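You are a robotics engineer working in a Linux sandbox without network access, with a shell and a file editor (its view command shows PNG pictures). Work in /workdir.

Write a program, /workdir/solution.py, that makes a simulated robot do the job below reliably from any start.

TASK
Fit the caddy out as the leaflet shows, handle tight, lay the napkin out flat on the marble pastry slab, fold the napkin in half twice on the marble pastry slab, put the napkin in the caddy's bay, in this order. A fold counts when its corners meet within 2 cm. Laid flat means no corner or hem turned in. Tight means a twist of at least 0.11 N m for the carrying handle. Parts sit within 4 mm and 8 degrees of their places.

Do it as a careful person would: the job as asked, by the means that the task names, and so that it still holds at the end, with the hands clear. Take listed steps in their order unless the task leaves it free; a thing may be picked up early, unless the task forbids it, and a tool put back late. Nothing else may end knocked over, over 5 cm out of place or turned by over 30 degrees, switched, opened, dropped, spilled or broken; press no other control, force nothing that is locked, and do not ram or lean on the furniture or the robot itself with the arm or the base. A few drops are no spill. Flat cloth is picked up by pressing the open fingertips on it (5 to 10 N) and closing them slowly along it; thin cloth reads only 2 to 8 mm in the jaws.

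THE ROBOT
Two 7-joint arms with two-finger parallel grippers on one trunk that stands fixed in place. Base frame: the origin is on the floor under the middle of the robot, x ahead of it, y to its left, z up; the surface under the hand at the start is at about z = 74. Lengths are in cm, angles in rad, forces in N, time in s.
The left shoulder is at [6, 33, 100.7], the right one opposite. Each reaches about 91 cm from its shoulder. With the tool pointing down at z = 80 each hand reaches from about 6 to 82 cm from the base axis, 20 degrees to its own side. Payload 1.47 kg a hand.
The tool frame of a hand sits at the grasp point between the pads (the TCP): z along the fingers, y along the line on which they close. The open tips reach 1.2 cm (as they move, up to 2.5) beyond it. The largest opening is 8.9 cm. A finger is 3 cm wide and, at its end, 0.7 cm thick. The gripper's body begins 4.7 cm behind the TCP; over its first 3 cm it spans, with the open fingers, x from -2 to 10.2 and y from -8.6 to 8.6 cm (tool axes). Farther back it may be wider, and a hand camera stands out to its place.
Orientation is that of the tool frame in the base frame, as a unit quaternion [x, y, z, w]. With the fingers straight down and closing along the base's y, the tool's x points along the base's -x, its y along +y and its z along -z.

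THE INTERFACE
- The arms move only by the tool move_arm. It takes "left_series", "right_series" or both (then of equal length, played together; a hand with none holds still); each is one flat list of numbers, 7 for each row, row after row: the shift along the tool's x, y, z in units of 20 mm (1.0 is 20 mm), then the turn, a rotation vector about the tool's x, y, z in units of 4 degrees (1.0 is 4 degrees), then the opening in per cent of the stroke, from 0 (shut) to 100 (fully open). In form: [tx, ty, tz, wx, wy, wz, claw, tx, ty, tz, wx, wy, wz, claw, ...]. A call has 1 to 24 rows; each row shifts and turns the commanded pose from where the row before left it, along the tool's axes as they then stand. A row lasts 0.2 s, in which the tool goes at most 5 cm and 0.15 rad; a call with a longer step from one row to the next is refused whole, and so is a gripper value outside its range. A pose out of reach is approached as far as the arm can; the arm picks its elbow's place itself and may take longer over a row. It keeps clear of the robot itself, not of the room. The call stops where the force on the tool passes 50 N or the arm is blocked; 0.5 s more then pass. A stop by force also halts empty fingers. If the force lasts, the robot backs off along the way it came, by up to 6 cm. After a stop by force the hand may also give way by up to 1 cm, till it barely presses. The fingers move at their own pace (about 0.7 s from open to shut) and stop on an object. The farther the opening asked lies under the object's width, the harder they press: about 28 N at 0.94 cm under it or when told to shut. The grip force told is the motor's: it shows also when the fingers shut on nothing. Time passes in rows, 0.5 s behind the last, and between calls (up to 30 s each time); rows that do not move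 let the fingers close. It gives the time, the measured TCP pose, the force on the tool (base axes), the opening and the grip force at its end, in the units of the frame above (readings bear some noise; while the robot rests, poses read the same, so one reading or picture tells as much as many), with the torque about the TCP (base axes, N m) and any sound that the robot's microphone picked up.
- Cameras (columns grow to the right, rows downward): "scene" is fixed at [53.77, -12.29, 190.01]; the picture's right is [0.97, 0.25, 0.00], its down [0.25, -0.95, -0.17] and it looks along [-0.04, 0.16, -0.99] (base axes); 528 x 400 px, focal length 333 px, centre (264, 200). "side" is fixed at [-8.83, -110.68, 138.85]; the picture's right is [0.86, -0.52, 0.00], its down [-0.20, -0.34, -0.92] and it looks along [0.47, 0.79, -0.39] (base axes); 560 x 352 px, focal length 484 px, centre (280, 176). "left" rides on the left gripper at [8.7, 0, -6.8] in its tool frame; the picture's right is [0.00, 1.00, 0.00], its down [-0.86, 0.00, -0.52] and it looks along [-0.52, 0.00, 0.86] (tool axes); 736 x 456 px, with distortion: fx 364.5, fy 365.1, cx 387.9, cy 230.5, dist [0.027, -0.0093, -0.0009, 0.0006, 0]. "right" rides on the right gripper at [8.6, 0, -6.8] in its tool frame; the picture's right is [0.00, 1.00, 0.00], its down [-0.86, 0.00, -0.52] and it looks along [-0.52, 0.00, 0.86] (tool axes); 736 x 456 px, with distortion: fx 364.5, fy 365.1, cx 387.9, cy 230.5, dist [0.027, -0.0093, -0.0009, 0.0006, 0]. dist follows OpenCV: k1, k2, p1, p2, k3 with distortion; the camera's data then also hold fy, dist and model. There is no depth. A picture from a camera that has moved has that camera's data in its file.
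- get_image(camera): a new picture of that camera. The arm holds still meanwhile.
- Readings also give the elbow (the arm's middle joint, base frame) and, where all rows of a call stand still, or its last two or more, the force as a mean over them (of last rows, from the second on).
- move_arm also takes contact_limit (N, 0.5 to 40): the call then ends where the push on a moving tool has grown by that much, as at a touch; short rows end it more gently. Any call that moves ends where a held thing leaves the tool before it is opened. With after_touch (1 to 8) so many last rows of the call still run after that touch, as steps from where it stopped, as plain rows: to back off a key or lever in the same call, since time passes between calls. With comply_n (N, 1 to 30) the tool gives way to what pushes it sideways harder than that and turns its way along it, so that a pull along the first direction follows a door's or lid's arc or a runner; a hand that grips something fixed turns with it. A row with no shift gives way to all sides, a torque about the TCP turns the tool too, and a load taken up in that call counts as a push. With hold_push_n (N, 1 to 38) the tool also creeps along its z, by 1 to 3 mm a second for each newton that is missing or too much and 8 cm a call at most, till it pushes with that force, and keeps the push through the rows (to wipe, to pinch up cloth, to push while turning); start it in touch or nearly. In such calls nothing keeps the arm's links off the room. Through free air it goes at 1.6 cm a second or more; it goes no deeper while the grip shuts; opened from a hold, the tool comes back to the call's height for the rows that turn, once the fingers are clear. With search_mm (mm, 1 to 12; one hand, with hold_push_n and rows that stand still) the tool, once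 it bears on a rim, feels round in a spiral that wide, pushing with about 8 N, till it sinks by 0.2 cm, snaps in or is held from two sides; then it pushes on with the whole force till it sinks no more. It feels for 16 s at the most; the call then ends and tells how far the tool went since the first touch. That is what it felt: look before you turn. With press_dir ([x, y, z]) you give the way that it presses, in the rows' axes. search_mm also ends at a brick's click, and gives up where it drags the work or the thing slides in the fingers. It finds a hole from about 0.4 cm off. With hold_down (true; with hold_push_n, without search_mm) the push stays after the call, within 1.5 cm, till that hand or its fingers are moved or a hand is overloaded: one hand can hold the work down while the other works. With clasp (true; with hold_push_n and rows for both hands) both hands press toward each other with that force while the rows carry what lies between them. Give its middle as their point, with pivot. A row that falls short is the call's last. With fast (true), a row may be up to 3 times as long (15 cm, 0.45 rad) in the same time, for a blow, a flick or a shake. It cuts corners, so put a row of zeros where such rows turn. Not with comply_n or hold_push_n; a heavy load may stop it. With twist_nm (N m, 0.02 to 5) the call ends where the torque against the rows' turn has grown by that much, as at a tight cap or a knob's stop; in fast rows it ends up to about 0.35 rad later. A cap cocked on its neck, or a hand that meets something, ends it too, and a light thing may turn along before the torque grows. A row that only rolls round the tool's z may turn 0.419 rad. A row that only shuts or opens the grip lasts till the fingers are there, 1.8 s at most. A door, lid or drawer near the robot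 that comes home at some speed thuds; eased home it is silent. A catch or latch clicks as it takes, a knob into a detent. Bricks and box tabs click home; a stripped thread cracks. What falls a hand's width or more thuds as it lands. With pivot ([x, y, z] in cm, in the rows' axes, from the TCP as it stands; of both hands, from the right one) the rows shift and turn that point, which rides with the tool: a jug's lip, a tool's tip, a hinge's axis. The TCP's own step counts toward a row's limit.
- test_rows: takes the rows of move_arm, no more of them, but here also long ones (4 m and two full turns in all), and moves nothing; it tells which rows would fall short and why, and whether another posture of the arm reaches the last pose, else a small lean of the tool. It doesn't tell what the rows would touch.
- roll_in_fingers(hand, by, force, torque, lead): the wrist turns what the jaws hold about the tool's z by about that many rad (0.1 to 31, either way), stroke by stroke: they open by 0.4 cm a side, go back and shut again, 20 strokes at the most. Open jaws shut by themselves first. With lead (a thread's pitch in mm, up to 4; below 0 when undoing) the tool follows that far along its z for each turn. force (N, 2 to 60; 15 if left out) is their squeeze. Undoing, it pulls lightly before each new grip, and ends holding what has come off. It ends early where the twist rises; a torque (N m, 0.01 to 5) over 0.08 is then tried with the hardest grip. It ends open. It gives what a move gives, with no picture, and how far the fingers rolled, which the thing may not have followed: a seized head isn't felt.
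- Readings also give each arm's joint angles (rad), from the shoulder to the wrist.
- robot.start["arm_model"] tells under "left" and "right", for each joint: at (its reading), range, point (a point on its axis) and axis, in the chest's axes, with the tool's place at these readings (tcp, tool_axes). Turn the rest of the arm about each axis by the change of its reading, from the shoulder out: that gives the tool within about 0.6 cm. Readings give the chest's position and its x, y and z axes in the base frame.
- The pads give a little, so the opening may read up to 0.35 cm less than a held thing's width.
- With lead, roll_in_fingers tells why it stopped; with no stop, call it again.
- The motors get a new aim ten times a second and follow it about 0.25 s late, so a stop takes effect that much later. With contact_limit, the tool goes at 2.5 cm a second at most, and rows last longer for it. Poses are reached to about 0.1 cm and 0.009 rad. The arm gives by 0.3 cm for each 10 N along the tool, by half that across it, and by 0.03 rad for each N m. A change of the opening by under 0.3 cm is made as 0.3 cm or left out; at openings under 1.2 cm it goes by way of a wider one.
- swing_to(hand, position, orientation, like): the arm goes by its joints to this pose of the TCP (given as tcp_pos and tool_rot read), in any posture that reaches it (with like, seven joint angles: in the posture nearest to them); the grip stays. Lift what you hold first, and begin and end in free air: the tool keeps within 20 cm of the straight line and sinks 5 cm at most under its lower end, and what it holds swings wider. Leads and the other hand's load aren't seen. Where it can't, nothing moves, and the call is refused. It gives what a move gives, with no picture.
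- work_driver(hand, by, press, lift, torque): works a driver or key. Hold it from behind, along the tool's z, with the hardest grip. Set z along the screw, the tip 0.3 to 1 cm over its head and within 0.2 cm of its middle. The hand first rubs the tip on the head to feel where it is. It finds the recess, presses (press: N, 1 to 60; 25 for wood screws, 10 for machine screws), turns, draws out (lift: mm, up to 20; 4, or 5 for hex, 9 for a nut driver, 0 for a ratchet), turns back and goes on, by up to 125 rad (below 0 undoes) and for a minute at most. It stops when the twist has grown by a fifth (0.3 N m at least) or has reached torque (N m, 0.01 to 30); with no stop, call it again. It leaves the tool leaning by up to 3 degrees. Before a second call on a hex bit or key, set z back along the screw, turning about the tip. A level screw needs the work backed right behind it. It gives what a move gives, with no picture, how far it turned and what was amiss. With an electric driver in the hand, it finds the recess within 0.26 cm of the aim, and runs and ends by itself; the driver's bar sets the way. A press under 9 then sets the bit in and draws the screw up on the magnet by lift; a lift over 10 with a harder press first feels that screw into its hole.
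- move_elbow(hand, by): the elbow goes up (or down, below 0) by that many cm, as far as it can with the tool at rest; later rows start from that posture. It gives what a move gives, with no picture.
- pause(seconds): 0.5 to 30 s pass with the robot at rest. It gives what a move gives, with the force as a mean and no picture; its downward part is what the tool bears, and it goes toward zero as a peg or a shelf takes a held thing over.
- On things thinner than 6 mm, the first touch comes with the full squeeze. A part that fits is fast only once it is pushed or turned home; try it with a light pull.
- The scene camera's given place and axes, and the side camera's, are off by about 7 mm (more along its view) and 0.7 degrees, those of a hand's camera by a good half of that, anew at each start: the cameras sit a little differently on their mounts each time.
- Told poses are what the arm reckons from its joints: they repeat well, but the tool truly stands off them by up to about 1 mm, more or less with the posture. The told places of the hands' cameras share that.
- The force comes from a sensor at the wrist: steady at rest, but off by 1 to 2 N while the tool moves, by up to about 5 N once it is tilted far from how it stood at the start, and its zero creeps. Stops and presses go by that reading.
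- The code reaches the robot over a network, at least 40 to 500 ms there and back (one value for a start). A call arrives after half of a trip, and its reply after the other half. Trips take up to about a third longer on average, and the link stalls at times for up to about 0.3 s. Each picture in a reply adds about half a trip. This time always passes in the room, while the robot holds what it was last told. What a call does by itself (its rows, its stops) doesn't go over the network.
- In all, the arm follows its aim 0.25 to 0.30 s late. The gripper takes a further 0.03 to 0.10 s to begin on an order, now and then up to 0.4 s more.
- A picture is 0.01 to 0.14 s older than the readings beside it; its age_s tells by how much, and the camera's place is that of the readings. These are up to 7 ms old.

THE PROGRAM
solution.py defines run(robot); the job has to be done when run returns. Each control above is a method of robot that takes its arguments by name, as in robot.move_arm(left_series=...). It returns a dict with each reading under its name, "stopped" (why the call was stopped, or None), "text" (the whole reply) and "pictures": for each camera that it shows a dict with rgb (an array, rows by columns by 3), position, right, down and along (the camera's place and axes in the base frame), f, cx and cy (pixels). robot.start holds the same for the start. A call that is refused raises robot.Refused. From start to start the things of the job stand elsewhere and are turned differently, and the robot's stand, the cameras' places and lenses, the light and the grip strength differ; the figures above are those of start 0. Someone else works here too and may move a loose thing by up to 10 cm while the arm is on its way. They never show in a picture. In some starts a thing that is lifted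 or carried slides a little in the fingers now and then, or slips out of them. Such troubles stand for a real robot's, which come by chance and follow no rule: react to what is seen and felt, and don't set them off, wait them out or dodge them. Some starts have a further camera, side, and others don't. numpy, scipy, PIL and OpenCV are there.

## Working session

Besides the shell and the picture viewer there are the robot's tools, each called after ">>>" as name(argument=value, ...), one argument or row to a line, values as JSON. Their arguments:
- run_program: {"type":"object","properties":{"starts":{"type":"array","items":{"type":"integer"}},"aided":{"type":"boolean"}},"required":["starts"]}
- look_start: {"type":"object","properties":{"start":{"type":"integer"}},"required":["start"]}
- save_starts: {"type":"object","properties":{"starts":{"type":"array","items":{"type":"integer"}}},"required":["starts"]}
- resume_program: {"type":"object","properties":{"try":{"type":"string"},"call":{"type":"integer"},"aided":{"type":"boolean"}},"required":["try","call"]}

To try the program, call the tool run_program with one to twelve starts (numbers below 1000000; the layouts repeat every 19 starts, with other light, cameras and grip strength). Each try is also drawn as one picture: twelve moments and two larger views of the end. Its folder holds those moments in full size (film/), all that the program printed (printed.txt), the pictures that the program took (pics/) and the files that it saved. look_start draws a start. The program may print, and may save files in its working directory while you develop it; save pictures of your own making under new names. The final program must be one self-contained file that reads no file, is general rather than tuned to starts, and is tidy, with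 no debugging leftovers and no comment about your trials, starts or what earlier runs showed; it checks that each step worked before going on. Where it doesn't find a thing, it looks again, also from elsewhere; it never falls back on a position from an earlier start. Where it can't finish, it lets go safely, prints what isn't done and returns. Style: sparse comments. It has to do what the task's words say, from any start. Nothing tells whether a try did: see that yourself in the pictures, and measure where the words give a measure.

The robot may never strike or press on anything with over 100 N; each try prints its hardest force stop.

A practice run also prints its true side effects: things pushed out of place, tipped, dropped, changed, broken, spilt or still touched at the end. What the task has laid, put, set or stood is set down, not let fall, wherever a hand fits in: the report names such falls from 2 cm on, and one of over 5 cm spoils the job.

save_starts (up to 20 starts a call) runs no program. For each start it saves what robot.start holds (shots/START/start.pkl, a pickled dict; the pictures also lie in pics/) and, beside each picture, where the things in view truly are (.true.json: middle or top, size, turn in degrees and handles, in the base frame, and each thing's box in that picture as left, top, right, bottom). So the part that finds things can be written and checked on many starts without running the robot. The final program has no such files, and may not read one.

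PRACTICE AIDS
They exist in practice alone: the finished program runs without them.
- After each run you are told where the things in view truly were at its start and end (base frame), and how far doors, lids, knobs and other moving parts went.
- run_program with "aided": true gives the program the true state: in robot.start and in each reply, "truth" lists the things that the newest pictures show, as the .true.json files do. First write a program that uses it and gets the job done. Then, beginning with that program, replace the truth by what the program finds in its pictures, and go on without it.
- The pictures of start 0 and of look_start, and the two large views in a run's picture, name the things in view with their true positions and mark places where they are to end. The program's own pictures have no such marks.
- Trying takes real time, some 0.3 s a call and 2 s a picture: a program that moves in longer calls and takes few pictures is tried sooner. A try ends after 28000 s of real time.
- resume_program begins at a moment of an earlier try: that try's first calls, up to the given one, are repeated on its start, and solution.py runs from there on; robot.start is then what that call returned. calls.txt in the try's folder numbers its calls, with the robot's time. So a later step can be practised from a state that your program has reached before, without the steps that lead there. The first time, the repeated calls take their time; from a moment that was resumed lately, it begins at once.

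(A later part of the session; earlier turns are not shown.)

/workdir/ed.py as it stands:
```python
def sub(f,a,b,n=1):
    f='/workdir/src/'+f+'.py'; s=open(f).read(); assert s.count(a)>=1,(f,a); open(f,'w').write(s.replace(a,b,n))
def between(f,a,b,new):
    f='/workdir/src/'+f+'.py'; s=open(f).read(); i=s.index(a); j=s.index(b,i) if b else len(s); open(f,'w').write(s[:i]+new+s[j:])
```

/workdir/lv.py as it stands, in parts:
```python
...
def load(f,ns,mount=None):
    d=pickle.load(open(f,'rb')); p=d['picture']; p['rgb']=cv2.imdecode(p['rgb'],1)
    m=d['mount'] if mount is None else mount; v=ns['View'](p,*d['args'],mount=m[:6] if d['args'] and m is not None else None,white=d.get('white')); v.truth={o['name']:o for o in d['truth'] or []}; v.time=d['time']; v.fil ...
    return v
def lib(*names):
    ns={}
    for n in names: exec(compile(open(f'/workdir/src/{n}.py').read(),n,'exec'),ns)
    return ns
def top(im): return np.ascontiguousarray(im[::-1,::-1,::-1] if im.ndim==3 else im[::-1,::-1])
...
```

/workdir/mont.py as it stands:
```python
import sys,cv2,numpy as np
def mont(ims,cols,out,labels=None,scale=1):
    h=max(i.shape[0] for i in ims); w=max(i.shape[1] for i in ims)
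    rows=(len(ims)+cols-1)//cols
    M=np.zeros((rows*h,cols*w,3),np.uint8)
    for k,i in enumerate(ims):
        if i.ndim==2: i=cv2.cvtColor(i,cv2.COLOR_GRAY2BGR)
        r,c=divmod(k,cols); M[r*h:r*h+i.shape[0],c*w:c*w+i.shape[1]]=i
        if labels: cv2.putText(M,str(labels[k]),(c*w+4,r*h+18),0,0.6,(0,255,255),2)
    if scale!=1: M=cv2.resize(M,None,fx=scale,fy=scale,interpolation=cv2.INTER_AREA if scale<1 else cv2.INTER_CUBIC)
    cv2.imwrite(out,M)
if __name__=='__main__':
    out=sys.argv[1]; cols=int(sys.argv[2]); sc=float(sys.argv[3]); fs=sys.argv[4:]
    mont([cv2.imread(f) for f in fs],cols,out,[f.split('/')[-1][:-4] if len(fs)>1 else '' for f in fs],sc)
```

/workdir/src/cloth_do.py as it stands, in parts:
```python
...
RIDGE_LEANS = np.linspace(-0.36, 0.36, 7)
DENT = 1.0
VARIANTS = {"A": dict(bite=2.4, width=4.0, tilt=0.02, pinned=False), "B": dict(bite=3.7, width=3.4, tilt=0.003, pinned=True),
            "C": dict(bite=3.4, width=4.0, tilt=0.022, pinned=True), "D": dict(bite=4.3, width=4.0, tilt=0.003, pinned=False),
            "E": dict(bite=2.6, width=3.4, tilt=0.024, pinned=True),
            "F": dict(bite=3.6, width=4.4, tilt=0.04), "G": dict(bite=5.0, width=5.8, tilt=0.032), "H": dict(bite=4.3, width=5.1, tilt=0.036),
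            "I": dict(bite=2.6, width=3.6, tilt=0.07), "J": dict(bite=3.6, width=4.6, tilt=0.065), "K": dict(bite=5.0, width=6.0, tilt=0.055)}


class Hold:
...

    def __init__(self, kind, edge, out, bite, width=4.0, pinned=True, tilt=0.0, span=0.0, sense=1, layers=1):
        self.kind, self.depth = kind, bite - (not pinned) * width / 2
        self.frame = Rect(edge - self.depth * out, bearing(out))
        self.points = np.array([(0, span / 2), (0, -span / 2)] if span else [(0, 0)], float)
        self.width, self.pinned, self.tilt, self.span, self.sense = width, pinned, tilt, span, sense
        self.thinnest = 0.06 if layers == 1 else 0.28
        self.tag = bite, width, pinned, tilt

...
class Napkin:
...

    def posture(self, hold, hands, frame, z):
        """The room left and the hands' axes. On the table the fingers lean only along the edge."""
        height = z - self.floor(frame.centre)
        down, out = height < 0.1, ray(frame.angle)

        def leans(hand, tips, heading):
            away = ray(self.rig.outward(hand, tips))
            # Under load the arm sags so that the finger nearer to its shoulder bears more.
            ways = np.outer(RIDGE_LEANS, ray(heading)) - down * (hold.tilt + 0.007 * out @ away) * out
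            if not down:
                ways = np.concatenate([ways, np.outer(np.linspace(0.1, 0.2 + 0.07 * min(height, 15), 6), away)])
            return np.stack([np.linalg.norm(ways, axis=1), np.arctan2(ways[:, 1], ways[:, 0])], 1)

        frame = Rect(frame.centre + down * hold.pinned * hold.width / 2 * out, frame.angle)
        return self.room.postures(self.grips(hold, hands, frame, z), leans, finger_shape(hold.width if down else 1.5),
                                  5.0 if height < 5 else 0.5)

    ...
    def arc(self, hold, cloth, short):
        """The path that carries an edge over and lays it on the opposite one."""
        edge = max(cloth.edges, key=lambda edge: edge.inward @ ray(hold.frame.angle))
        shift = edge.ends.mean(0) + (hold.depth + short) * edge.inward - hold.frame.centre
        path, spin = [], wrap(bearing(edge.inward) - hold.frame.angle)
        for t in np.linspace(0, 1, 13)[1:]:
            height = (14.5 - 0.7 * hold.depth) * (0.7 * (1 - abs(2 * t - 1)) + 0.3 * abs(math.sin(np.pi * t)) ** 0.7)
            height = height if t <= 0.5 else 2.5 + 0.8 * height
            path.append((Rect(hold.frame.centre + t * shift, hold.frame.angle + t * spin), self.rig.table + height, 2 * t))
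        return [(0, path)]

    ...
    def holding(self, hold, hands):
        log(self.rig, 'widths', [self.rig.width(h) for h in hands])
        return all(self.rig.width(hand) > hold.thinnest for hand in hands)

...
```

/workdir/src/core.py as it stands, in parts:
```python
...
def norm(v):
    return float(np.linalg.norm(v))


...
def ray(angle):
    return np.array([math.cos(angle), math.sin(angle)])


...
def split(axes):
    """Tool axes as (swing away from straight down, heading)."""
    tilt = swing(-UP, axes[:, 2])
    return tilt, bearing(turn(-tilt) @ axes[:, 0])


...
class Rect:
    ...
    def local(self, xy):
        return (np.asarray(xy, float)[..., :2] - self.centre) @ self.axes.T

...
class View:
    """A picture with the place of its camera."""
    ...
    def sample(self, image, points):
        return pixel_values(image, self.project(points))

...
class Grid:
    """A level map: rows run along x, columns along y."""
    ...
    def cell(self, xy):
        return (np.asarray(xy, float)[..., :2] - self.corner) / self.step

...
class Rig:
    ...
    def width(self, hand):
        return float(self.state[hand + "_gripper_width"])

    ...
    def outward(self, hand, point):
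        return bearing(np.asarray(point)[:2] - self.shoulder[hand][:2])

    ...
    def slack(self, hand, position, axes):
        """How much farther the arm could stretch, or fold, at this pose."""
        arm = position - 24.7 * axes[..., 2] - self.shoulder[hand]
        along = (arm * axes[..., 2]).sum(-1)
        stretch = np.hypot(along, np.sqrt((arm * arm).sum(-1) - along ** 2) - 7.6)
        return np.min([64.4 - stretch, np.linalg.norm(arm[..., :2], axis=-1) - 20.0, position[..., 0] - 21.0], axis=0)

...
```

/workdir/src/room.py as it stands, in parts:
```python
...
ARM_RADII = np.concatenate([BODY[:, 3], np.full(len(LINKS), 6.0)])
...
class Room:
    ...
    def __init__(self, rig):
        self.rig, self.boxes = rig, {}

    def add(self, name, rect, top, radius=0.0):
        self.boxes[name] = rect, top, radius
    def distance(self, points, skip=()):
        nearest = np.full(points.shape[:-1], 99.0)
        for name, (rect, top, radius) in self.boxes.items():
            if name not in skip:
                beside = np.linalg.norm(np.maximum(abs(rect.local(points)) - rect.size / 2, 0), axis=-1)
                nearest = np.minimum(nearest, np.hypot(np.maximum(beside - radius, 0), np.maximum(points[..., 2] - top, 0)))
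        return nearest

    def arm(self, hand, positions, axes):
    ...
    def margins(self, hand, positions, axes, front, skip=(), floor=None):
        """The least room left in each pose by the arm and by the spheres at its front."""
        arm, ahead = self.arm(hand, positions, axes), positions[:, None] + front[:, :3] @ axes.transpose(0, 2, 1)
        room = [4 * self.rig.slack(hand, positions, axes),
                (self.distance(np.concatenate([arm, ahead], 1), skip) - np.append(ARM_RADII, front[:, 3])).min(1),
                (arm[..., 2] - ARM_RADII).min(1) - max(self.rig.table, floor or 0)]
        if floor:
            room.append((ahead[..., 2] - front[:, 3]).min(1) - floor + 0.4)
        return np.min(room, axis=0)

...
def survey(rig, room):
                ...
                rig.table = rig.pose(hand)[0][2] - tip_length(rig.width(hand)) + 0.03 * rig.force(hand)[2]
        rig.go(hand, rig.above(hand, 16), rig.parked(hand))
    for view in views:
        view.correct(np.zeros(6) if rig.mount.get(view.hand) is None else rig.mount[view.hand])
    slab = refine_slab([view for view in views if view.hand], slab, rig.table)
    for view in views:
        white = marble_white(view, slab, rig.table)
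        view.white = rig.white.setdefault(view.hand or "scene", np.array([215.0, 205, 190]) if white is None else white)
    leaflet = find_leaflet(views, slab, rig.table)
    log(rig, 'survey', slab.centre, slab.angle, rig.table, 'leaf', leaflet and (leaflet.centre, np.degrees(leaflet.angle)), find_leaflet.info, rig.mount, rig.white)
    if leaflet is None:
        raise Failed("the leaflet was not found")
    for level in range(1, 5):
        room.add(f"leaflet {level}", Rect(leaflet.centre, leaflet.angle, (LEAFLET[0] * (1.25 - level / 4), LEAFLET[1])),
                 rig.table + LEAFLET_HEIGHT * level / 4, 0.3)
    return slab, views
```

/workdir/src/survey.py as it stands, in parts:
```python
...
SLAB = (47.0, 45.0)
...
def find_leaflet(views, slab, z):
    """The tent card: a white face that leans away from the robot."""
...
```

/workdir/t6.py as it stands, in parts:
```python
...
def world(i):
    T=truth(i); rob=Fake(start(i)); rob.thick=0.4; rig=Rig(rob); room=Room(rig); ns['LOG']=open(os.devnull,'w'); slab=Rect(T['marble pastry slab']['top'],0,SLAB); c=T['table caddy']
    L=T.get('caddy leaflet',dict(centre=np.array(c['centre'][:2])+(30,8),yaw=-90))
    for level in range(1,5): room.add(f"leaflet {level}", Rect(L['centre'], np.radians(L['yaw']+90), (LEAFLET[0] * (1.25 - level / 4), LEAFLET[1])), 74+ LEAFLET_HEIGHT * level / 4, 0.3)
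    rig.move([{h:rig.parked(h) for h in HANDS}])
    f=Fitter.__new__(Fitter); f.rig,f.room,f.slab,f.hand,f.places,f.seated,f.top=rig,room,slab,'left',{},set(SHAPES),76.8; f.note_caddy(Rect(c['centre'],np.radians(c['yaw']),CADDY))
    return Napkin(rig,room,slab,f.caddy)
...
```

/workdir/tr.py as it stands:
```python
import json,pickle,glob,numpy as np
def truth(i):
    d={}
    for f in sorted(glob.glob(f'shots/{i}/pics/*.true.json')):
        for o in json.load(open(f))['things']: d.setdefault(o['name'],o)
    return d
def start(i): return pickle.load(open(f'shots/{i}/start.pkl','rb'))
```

View /workdir/start0/pics/000_side.png

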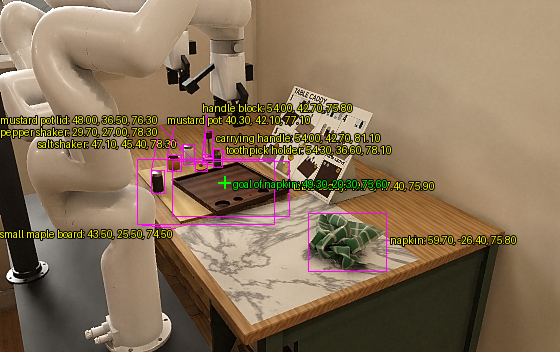

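```bash
cd /workdir; cat > c15.py <<'E'
from lv import *
from tr import *
ns=lib('core','survey'); globals().update(ns)
ims=[];lab=[]
for i in range(19):
    s=start(i); T=truth(i); c=np.array(T['marble pastry slab']['top'])
    v=View(s['pictures']['scene']); g=Grid(c[:2]+(0,-22.5),(36,26),0.25,74.0)
    im=v.sample(v.rgb,g.points).copy()
    for y in (-22.5,-24.5):
        j=int(round(g.cell(c[:2]+(0,y))[1])); im[::6,j]=(255,0,0)
    ims.append(top(im)); lab.append(i)
mont(ims,7,'/tmp/a.png',lab)
E
python c15.py; sed -n 1,120p src/survey.py
```

```text
# ---------------------------------------------------------------- the table

SLAB = (47.0, 45.0)
LEAFLET, LEAFLET_HEIGHT = (19.3, 42.0), 26.5


def greenness(rgb):
    logs = np.log(cv2.GaussianBlur(rgb.astype(np.float32), (0, 0), 0.8) + 6)
    return logs[..., 1] - np.maximum(logs[..., 0], logs[..., 2])


def fit_rectangle(grid, inside, size, rim):
    """The rectangle of a given size that best holds the positive cells and is rimmed by negative ones."""
    window = Grid((0, 0), np.ceil(norm(size) / 2 + rim), grid.step, 0)

    def best_at(angle):
        depth = Rect((0, 0), angle, size).margin(window.xy)
        inner, outer = depth > 0, (depth <= 0) & (depth > -rim)
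        edge = inner & (depth < rim)
        kernel = inner / inner.sum() / 2 + edge / edge.sum() / 4 - outer / outer.sum() / 4
        score = cv2.filter2D(inside, -1, kernel.astype(np.float32), borderType=cv2.BORDER_CONSTANT)
        cell = np.unravel_index(np.argmax(score), score.shape)
        return float(score[cell]), angle, cell

    rough = max(best_at(angle) for angle in np.radians(np.arange(-90, 90, 4)))[1]
    score, angle, cell = max(best_at(rough + change) for change in np.radians(np.arange(-3, 4)))
    return Rect(grid.place(cell), angle, size), score


def fit_outline(views, rect, z, edges, spread, reaches=(6, 3.5, 2.5)):
    """A level thing's place and height, fitted to edges(eye): points and directions in its own frame."""
    def moved(shift):
        return Rect(rect.centre + shift[:2], rect.angle + shift[2], rect.size)

    def curves(view, shift):
        points, ways = edges(at(moved(shift).local(view.origin), view.origin[2] - z))
        return (lambda shift: at(moved(shift).world(points), z + shift[3] + points[:, 2]),
                at(ways[:, :2] @ moved(shift).axes, ways[:, 2]))

    shift, share = fit_edges(views, curves, (spread[0], *spread), reaches)
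    return moved(shift), z + shift[3], share


def lines(*ends, pitch=1.0):
    """Points along straight lines, and their directions."""
    parts = [np.linspace(a, b, int(norm(np.subtract(b, a)) / pitch) + 3)[1:-1] for a, b in ends]
    return np.concatenate(parts), np.concatenate([np.gradient(part, axis=0) / pitch for part in parts])


def find_slab(views, z):
    """The slab, and the place on it that is farthest from anything else."""
    grid = Grid((55, 0), (50, 80), 0.5, z)
    votes, weight = np.zeros(grid.shape, np.float32), np.zeros(grid.shape, np.float32)
    cloth = np.zeros(grid.shape, bool)
    for view in views:
        rgb = view.sample(cv2.GaussianBlur(view.rgb, (0, 0), 0.4 + 0.8 * bool(view.hand)), grid.points) + 4.0
        seen, warmth = view.sees(grid.points), np.log(rgb[..., 0] / rgb[..., 2])
        bright = seen & (rgb[..., 1] > 0.55 * np.percentile(rgb[..., 1][seen], 90))
        pale = warmth < np.percentile(warmth[bright], 10) + 0.3
        known = seen & (greenness(rgb) < 0.1)
        votes += known * np.where(pale & bright, 1, np.where(pale, -0.2, -1))
        weight += known
        cloth |= seen & ~known
    slab, score = fit_rectangle(grid, votes / np.maximum(weight, 1), SLAB, 1.5)
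    bare = np.minimum(ndimage.distance_transform_edt(~ndimage.binary_opening(cloth)) * grid.step,
                      slab.margin(grid.xy)) - 0.1 * (grid.xy[..., 0] - slab.centre[0])
    return slab if score > 0.5 else None, grid.place(np.unravel_index(np.argmax(bare), grid.shape))


def refine_slab(views, slab, z):
    corners = at(Rect((0, 0), 0, SLAB).corners(), 0)
    edges = lines(*zip(corners, np.roll(corners, 1, 0)))
    return fit_outline(views, slab, z, lambda eye: edges, (1.5, 0.03, 0.05), (14, 7, 3.5))[0]


def marble_white(view, slab, z):
    points = at(slab.world(lattice(*[np.arange(-20, 21)] * 2)), z)
    rgb = view.sample(view.soft, points)[view.sees(points)]
    rgb = rgb[rgb[:, 1] < 1.05 * rgb[:, 0]]
    return np.median(rgb[rgb[:, 1] >= np.percentile(rgb[:, 1], 60)], 0) if len(rgb) > 50 else None


def find_leaflet(views, slab, z):
    """The tent card: a white face that leans away from the robot."""
    depth, half = LEAFLET[0] / 2, LEAFLET[1] / 2

    def on_face(spots):
        return np.array([(depth * (up - 1), side, LEAFLET_HEIGHT * up) for side, up in spots])

    inside = on_face(lattice(np.linspace(1 - half, half - 1, 7), (0.04, 0.25, 0.5, 0.75, 0.96)))
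    outside = np.concatenate([on_face(lattice((-half - 1.5, half + 1.5), np.linspace(0.04, 0.9, 6))),
                              lattice([-depth - 1.5], np.linspace(1 - half, half - 1, 10), [0])])
    pictures = []
    for view in views:
        known = view.clear.copy()
        cv2.fillConvexPoly(known, view.project(at(Rect(slab.centre, slab.angle, slab.size + 2).corners(), z))
                           .round().astype(np.int32), 0)
        pictures.append(np.dstack([view.paints["silver"] * known, known]))

    def best_of(angles, centres):
        found = []
        for angle in angles:
            marks = 0
            for sign, spots in ((1, inside), (-1, outside)):
                points = at(centres[:, None] + Rect((0, 0), angle).world(spots), z + spots[:, 2])
                white, known = sum(view.sample(picture, points).sum(1) for view, picture in zip(views, pictures)).T
                marks = marks + sign * (white + 5 * (sign < 0)) / (known + 8)
            found.append((marks.max(), angle, *centres[marks.argmax()]))
        return max(found)

    _, angle, *centre = best_of(np.arange(-0.6, 0.61, 0.15), lattice(np.arange(50, 105, 2), np.arange(-60, 70, 2)))
    score, angle, *centre = best_of(angle + np.arange(-0.12, 0.13, 0.03), centre + lattice(*[np.arange(-3, 3.1, 0.5)] * 2))
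    a, b, c, d = on_face([(-half, 1), (-half, 0), (half, 0), (half, 1)])
    edges = lines((a, b), (b, c), (c, d))
    leaflet = fit_outline(views, Rect(centre, angle, LEAFLET), z, lambda eye: edges, (1.0, 0.03, 0.05), (8, 5, 3))[0]
    find_leaflet.info = score
    return leaflet if score > 0.25 else None


# Edges of an open finger's outline in the tool's axes: start, end and number of probes.
```

View /tmp/a.png

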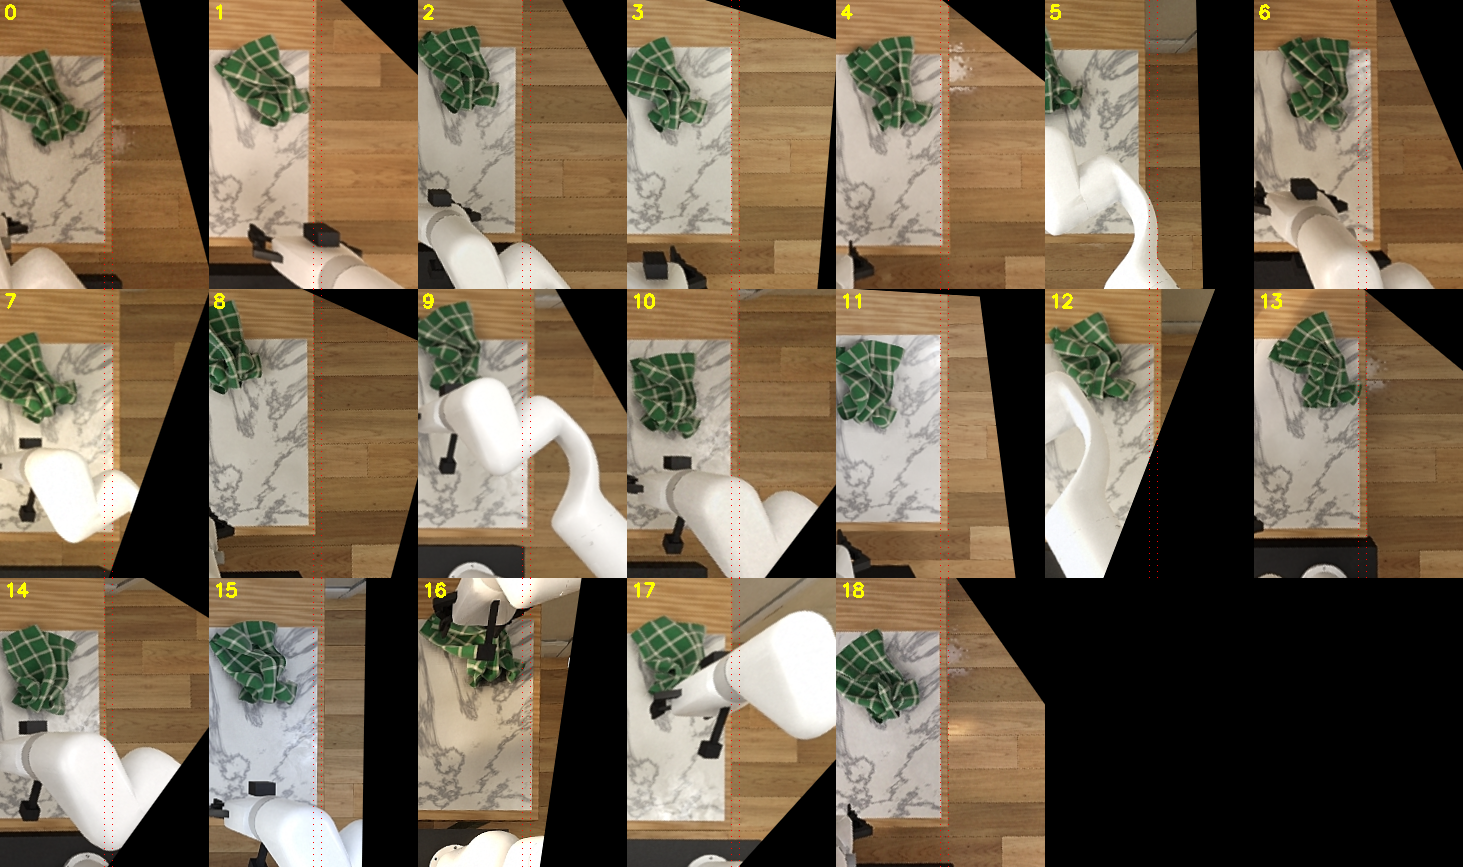

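```bash
cd /workdir; cat > c16.py <<'E'
from lv import *
from tr import *
ns=lib('core','survey'); globals().update(ns)
ims=[];lab=[]
for d in sorted(glob.glob('runs/044_start*'))[:6]:
    s=int(d.split('start')[1]); T=truth(s%19); c=np.array(T['marble pastry slab']['top'])
    v=load(glob.glob(d+'/view_002_*')[0],ns); w=load(glob.glob(d+'/view_01[0-4]_right*')[0],ns)
    if w.hand=='right': v=w
    g=Grid(c[:2]+(0,-23.5),(25,6),0.0625,74.0)
    im=v.sample(v.rgb,g.points).copy()
    for y in (-22.5,-24.5):
        j=int(round(g.cell(c[:2]+(0,y))[1])); im[::12,j]=(255,0,0)
    ims.append(top(im)); lab.append(s)
mont(ims,7,'/tmp/a.png',lab)
E
python c16.py
```

```text
(no output)
```

View /tmp/a.png

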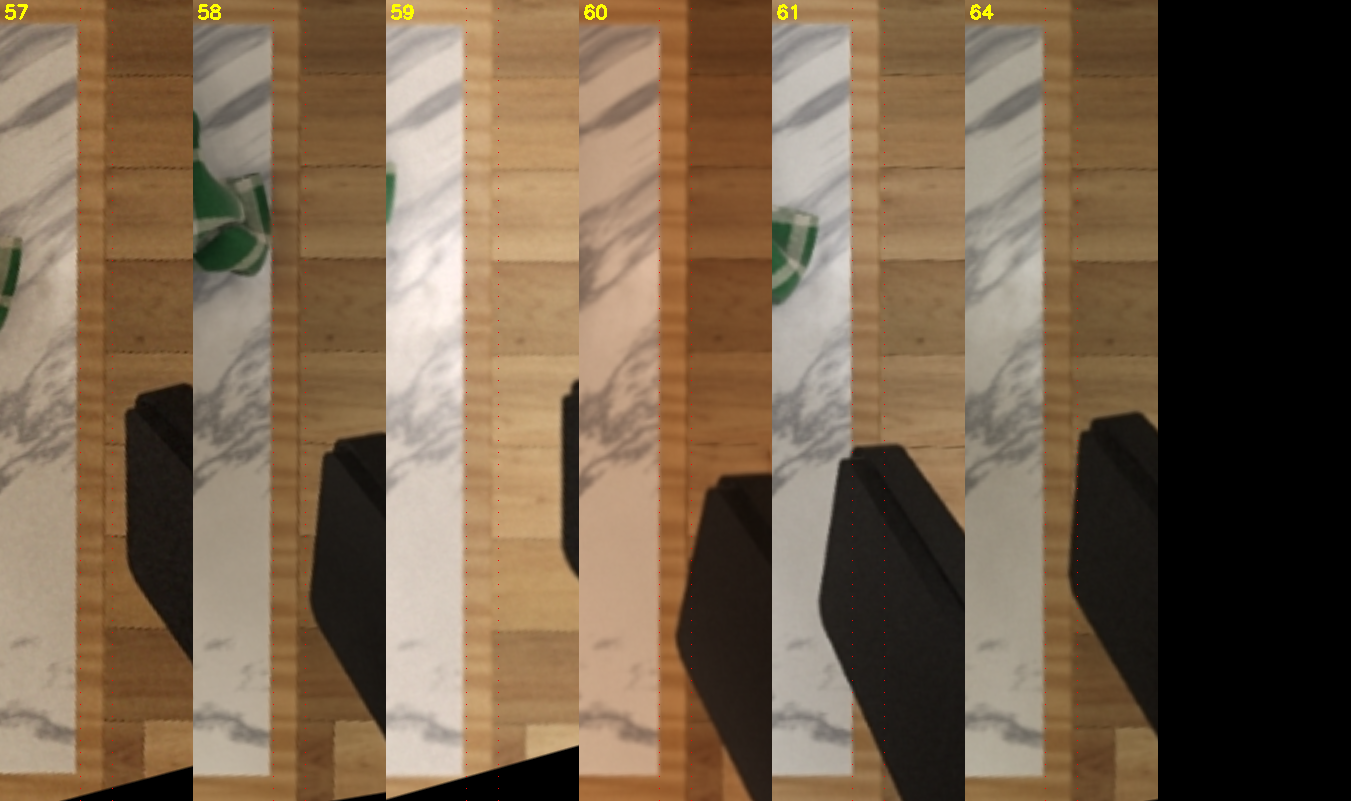

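```bash
cd /workdir; python - <<'E'
from tr import *
for i in range(19):
    T=truth(i); s=start(i); b=T["caddy's bay"]; c=T['table caddy']; sh=np.array(s['chest position'])+s['arm_model']['right']['point'][0]
    d=np.array(b['top'])-sh
    print(i,T['marble pastry slab']['top'][:2],'bay',b['top'],b['yaw'],'caddy',c['centre'][:2],'r %.1f ang %.0f'%(np.hypot(*d[:2]),np.degrees(np.arctan2(d[1],d[0]))),sh.round(1))
E
sed -n 258,275p src/cloth_do.py; cat t6.py fake.py; cat ed.py
```

```text
0 [49.5, -19.5] bay [49.3, 20.3, 75.6] -173.0 caddy [49.7, 17.4] r 68.7 ang 51 [  6.  -33.  100.7]
1 [49.5, -24.5] bay [48.1, 10.2, 75.6] 100.0 caddy [45.3, 9.7] r 60.3 ang 46 [  6.  -33.  100.7]
2 [44.5, -19.5] bay [35.7, 17.3, 75.6] -87.0 caddy [38.6, 17.5] r 58.4 ang 59 [  6.  -33.  100.7]
3 [54.5, -29.5] bay [44.2, 10.4, 75.6] -173.0 caddy [44.6, 7.5] r 57.8 ang 49 [  6.  -33.  100.7]
4 [54.5, -29.5] bay [51.4, 3.6, 75.6] 1.0 caddy [51.3, 6.5] r 58.3 ang 39 [  6.  -33.  100.7]
5 [59.5, -19.5] bay [52.7, 19.9, 75.6] -91.0 caddy [55.6, 19.9] r 70.6 ang 49 [  6.  -33.  100.7]
6 [44.5, -19.5] bay [36.6, 20.3, 75.6] -86.0 caddy [39.5, 20.5] r 61.5 ang 60 [  6.  -33.  100.7]
7 [49.5, -24.5] bay [44.4, 14.1, 75.6] -84.0 caddy [47.2, 14.4] r 60.8 ang 51 [  6.  -33.  100.7]
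8 [54.5, -24.5] bay [45.5, 14.5, 75.6] -90.0 caddy [48.4, 14.5] r 61.8 ang 50 [  6.  -33.  100.7]
9 [44.5, -24.5] bay [35.2, 6.4, 75.6] 0.0 caddy [35.1, 9.3] r 49.0 ang 53 [  6.  -33.  100.7]
10 [49.5, -29.5] bay [45.9, 2.3, 75.6] 20.0 caddy [44.9, 5.1] r 53.2 ang 42 [  6.  -33.  100.7]
11 [54.5, -29.5] bay [45.4, 10.2, 75.6] -94.0 caddy [48.3, 10.1] r 58.5 ang 48 [  6.  -33.  100.7]
12 [44.5, -14.5] bay [37.8, 22.4, 75.6] -80.0 caddy [40.6, 22.9] r 63.9 ang 60 [  6.  -33.  100.7]
13 [44.5, -19.5] bay [35.3, 18.3, 75.6] -92.0 caddy [38.2, 18.2] r 59.1 ang 60 [  6.  -33.  100.7]
14 [44.5, -14.5] bay [39.3, 16.4, 75.6] 13.0 caddy [38.6, 19.2] r 59.6 ang 56 [  6.  -33.  100.7]
15 [59.5, -24.5] bay [56.4, 9.6, 75.6] 94.0 caddy [53.6, 9.5] r 66.0 ang 40 [  6.  -33.  100.7]
16 [44.5, -29.5] bay [37.5, 9.0, 75.6] -81.0 caddy [40.4, 9.4] r 52.5 ang 53 [  6.  -33.  100.7]
17 [44.5, -14.5] bay [36.3, 23.0, 75.6] -87.0 caddy [39.2, 23.1] r 63.7 ang 62 [  6.  -33.  100.7]
18 [54.5, -19.5] bay [45.6, 18.0, 75.6] -90.0 caddy [48.5, 18.0] r 64.6 ang 52 [  6.  -33.  100.7]
            if postures[0][0] <= least:
                return least, None
        stations, score = [{} for _ in path], min(posture[0] for posture in postures)
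        for hand in hands:
            swings = np.array([split(posture[1][hand])[0] for posture in postures])
            for station, (frame, z, key) in zip(stations, path):
                tips, heading, _ = self.grips(hold, hands, frame, z)[hand]
                axes = turn([np.interp(key, range(len(swings)), column) for column in swings.T]) @ tool(heading)
                station[hand] = tips - TIP * axes[:, 2], axes
            positions, axes = (np.array(column) for column in zip(*[station[hand] for station in stations]))
            score = min(score, self.room.margins(hand, positions, axes, finger_shape(0)).min() + 0.5)
        return score, stations

    def leaving(self, station, way, ahead, up, grip):
        return {hand: (*self.rig.in_reach(hand, position + at(ahead * way, up), axes), grip)
                for hand, (position, axes, *_) in station.items()}

    def doable(self, stations, way):
"""dry run of flat -> fold -> fold -> stow for layouts"""
import sys,os,time; from tr import *; from fake import Fake
src=open('solution.py').read(); os.chdir('/tmp'); ns={}; exec(compile(src,'solution.py','exec'),ns); globals().update(ns); os.chdir('/workdir')
Fake.test_rows=lambda s,**k: dict(text='ok')
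def world(i):
    T=truth(i); rob=Fake(start(i)); rob.thick=0.4; rig=Rig(rob); room=Room(rig); ns['LOG']=open(os.devnull,'w'); slab=Rect(T['marble pastry slab']['top'],0,SLAB); c=T['table caddy']
    L=T.get('caddy leaflet',dict(centre=np.array(c['centre'][:2])+(30,8),yaw=-90))
    for level in range(1,5): room.add(f"leaflet {level}", Rect(L['centre'], np.radians(L['yaw']+90), (LEAFLET[0] * (1.25 - level / 4), LEAFLET[1])), 74+ LEAFLET_HEIGHT * level / 4, 0.3)
    rig.move([{h:rig.parked(h) for h in HANDS}])
    f=Fitter.__new__(Fitter); f.rig,f.room,f.slab,f.hand,f.places,f.seated,f.top=rig,room,slab,'left',{},set(SHAPES),76.8; f.note_caddy(Rect(c['centre'],np.radians(c['yaw']),CADDY))
    return Napkin(rig,room,slab,f.caddy)
class C:
    def __init__(s,r): s.shape=r; s.edges=edges_of(r); s.centre=r.centre; s.corners=r.corners()
if __name__=='__main__':
  for i in map(int,sys.argv[1:]):
    nap=world(i); slab=nap.slab; out=[]; t0=time.time(); P=[]
    def lp(self,plan,options,t):
        P.append(plan)
        if not plan: out.append('NONE'); return
        hold,path,st=plan
        if hold.kind=='stroke': out.append('s'+''.join(h[0] for h in st[0])); return
        m=min(nap.room.margins(h,np.array([s[h][0] for s in st]),np.array([s[h][1] for s in st]),finger_shape(0)).min() for h in st[0])
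        out.append('%s %s %d>%d m%.1f l%.2f/%.2f/%.2f %.0fs'%(hold.kind,''.join(h[0] for h in st[0]),np.degrees(wrap(hold.frame.angle)),np.degrees(wrap(path[-1][0].angle+np.pi*(hold.sense<0))),m,*[max(norm(split(r)[0]) for _,r in s.values()) for s in (st[0],st[-min(6,len(st))],st[-1])],time.process_time()-t))
    ns['log_plan']=lp
    nap.shift(C(Rect(slab.centre+(5,-6),0.2,(33,33))))
    nap.attempt([(0,by_hem(h,s,VARIANTS['B'])) for h in edges_of(Rect(slab.centre+(-3,3),0.1,(33,33))) for s in (1,-1)],nap.lays,nap.carry)
    if 1:
        hold,path,_=[p for p in P if p and p[0].kind=='hem'][-1]; g=path[-1][0]; sh=Rect(g.world(hold.outline.mean(0)),g.angle,(33,33)); out.append(str((sh.centre-slab.centre).round(1)))
        if nap.fold(C(sh)):
            a=[p for p in P if p and p[0].kind=='fold'][-1][0].frame.angle; sh=Rect(sh.centre-8.25*ray(a),a,(16.5,33))
            if nap.fold_again(C(sh)):
                a=[p for p in P if p and p[0].kind=='fold'][-1][0].frame.angle; sh=Rect(sh.centre-8.25*ray(a),a,(16.5,16.5))
                nap.stow(C(sh))
    print(i,'caddy',round(np.degrees(nap.caddy.angle)),' | '.join(out),flush=True)
"""Kinematics-only stand-in for the robot, to catch plain bugs; pictures come from a callback."""
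import numpy as np, pickle
from scipy.spatial.transform import Rotation as R
class Fake:
    class Refused(Exception): pass
    def __init__(s,start):
        s.start=start; s.st={k:v for k,v in start.items() if k!='pictures'}; s.t=0
    def out(s): return dict(s.st,stopped=None,text='',time_s=s.t)
    def move_arm(s,**k):
        for h in ('left','right'):
            if h+'_series' in k:
                rows=np.reshape(k[h+'_series'],(-1,7)); assert 1<=len(rows)<=24
                p=np.array(s.st[h+'_tcp_pos'],float); r=R.from_quat(s.st[h+'_tool_rot'])
                for w in rows:
                    assert np.linalg.norm(w[:3])*2<=5 and np.radians(np.linalg.norm(w[3:6])*4)<=0.15,w
                    p=p+r.apply(w[:3]*2); r=r*R.from_rotvec(np.radians(w[3:6]*4))
                s.st[h+'_tcp_pos']=p; s.st[h+'_tool_rot']=r.as_quat(); s.st[h+'_gripper_width']=max(rows[-1,6]*0.089,getattr(s,'thick',0.2))
                x=r.as_matrix()[:,0]; sh=np.array([6,33 if h=='left' else -33]); a=np.arctan2(x[1],x[0])-np.arctan2(p[1]-sh[1],p[0]-sh[0])
                s.st[h+'_joint angles']=[0]*6+[(a+np.pi)%(2*np.pi)-np.pi]
        s.t+=0.2*len(rows)+0.8; return s.out()
    def pause(s,seconds): s.t+=seconds; return s.out()
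    def roll_in_fingers(s,**k): return dict(s.out(),text='tight')
    def get_image(s,camera): return dict(pictures={camera:s.start['pictures'][camera]})
def sub(f,a,b,n=1):
    f='/workdir/src/'+f+'.py'; s=open(f).read(); assert s.count(a)>=1,(f,a); open(f,'w').write(s.replace(a,b,n))
def between(f,a,b,new):
    f='/workdir/src/'+f+'.py'; s=open(f).read(); i=s.index(a); j=s.index(b,i) if b else len(s); open(f,'w').write(s[:i]+new+s[j:])
```

```bash
cd /workdir; cp src/cloth_do.py src/cloth_do_056.py; sed -n 250,259p src/cloth_do.py; cat > /tmp/e.py <<'E'
import sys; sys.path.insert(0,'/workdir')
from ed import *
sub('room','''        self.rig, self.boxes = rig, {}
''','''        self.rig, self.boxes = rig, {}
        self.brink = Rect((0, -999), -np.pi / 2)
''')
sub('room','''        room = [4 * self.rig.slack(hand, positions, axes),
                (self.distance(np.concatenate([arm, ahead], 1), skip) - np.append(ARM_RADII, front[:, 3])).min(1),
                (arm[..., 2] - ARM_RADII).min(1) - max(self.rig.table, floor or 0)]
''','''        beside, above = self.brink.local(arm)[..., 0], arm[..., 2] - max(self.rig.table, floor or 0)
        room = [4 * self.rig.slack(hand, positions, axes),
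                (self.distance(np.concatenate([arm, ahead], 1), skip) - np.append(ARM_RADII, front[:, 3])).min(1),
                (np.hypot(np.maximum(beside, 0), np.maximum(above, 0)) - ARM_RADII).min(1)]
''')
sub('room','''    leaflet = find_leaflet(views, slab, rig.table)
''','''    room.brink = Rect(slab.world((0, -SLAB[1] / 2 - RIM)), slab.angle - np.pi / 2)
    leaflet = find_leaflet(views, slab, rig.table)
''')
sub('survey','SLAB = (47.0, 45.0)','SLAB, RIM = (47.0, 45.0), 1.8')
f='cloth_do'
sub(f,'''DENT = 1.0
''','''DENT = 1.0
JUT, GAP, FACE = 3.5, 0.7, 1.2
''')
sub(f,''',
            "F": dict(bite=3.6, width=4.4, tilt=0.04), "G": dict(bite=5.0, width=5.8, tilt=0.032), "H": dict(bite=4.3, width=5.1, tilt=0.036),
            "I": dict(bite=2.6, width=3.6, tilt=0.07), "J": dict(bite=3.6, width=4.6, tilt=0.065), "K": dict(bite=5.0, width=6.0, tilt=0.055)}''','}')
sub(f,'''span=0.0, sense=1, layers=1):''','''span=0.0, sense=1, tilts=()):''')
sub(f,'''        self.width, self.pinned, self.tilt, self.span, self.sense = width, pinned, tilt, span, sense
        self.thinnest = 0.06 if layers == 1 else 0.28
''','''        self.width, self.pinned, self.span, self.sense = width, pinned, span, sense
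        self.tilts, self.by_faces = dict(enumerate((tilt, *tilts))), bool(tilts)
''')
sub(f,"def posture(self, hold, hands, frame, z):","def posture(self, hold, hands, frame, z, key=0):")
between(f,"            away = ray(self.rig.outward(hand, tips))","            return np.stack([np.linalg.norm(ways",'''            away, ways = ray(self.rig.outward(hand, tips)), np.outer(RIDGE_LEANS, ray(heading))
            if hold.by_faces and (down or hold.kind == "fold"):
                ways = np.zeros((1, 2))
            elif not down:
                ways = np.concatenate([ways, np.outer(np.linspace(0.1, 0.2 + 0.07 * min(height, 15), 6), away)])
            # Under load the arm sags so that the finger nearer to its shoulder bears more.
            ways = ways - (hold.tilts.get(key, 0) + down * 0.007 * out @ away) * out
''')
sub(f,"self.rig.width(hand) > hold.thinnest","self.rig.width(hand) > 0.06")
sub(f,"self.rig.table + height, 2 * t))","self.rig.table + height, 4 * t))")
sub(f,"for t in np.linspace(0, 1, 13)[1:]:\n            height = (14.5","for t in np.arange(1, 13) / 12:\n            height = (14.5")
E
python /tmp/e.py
```

```text
                yield -0.1 * (cruise - 23) - 0.3 * abs(spin), lift + flight + descent

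    def route(self, hold, hands, path, least):
        """The room left on a path, and the hands' poses along it from the pinch on."""
        path = [(hold.frame, self.floor(hold.frame.centre), 0)] + path
        postures = []
        for frame, z, _ in [point for point in path if abs(point[2] - round(point[2])) < 1e-6][::-1]:
            postures.insert(0, self.posture(hold, hands, frame, z))
            if postures[0][0] <= least:
                return least, None
```

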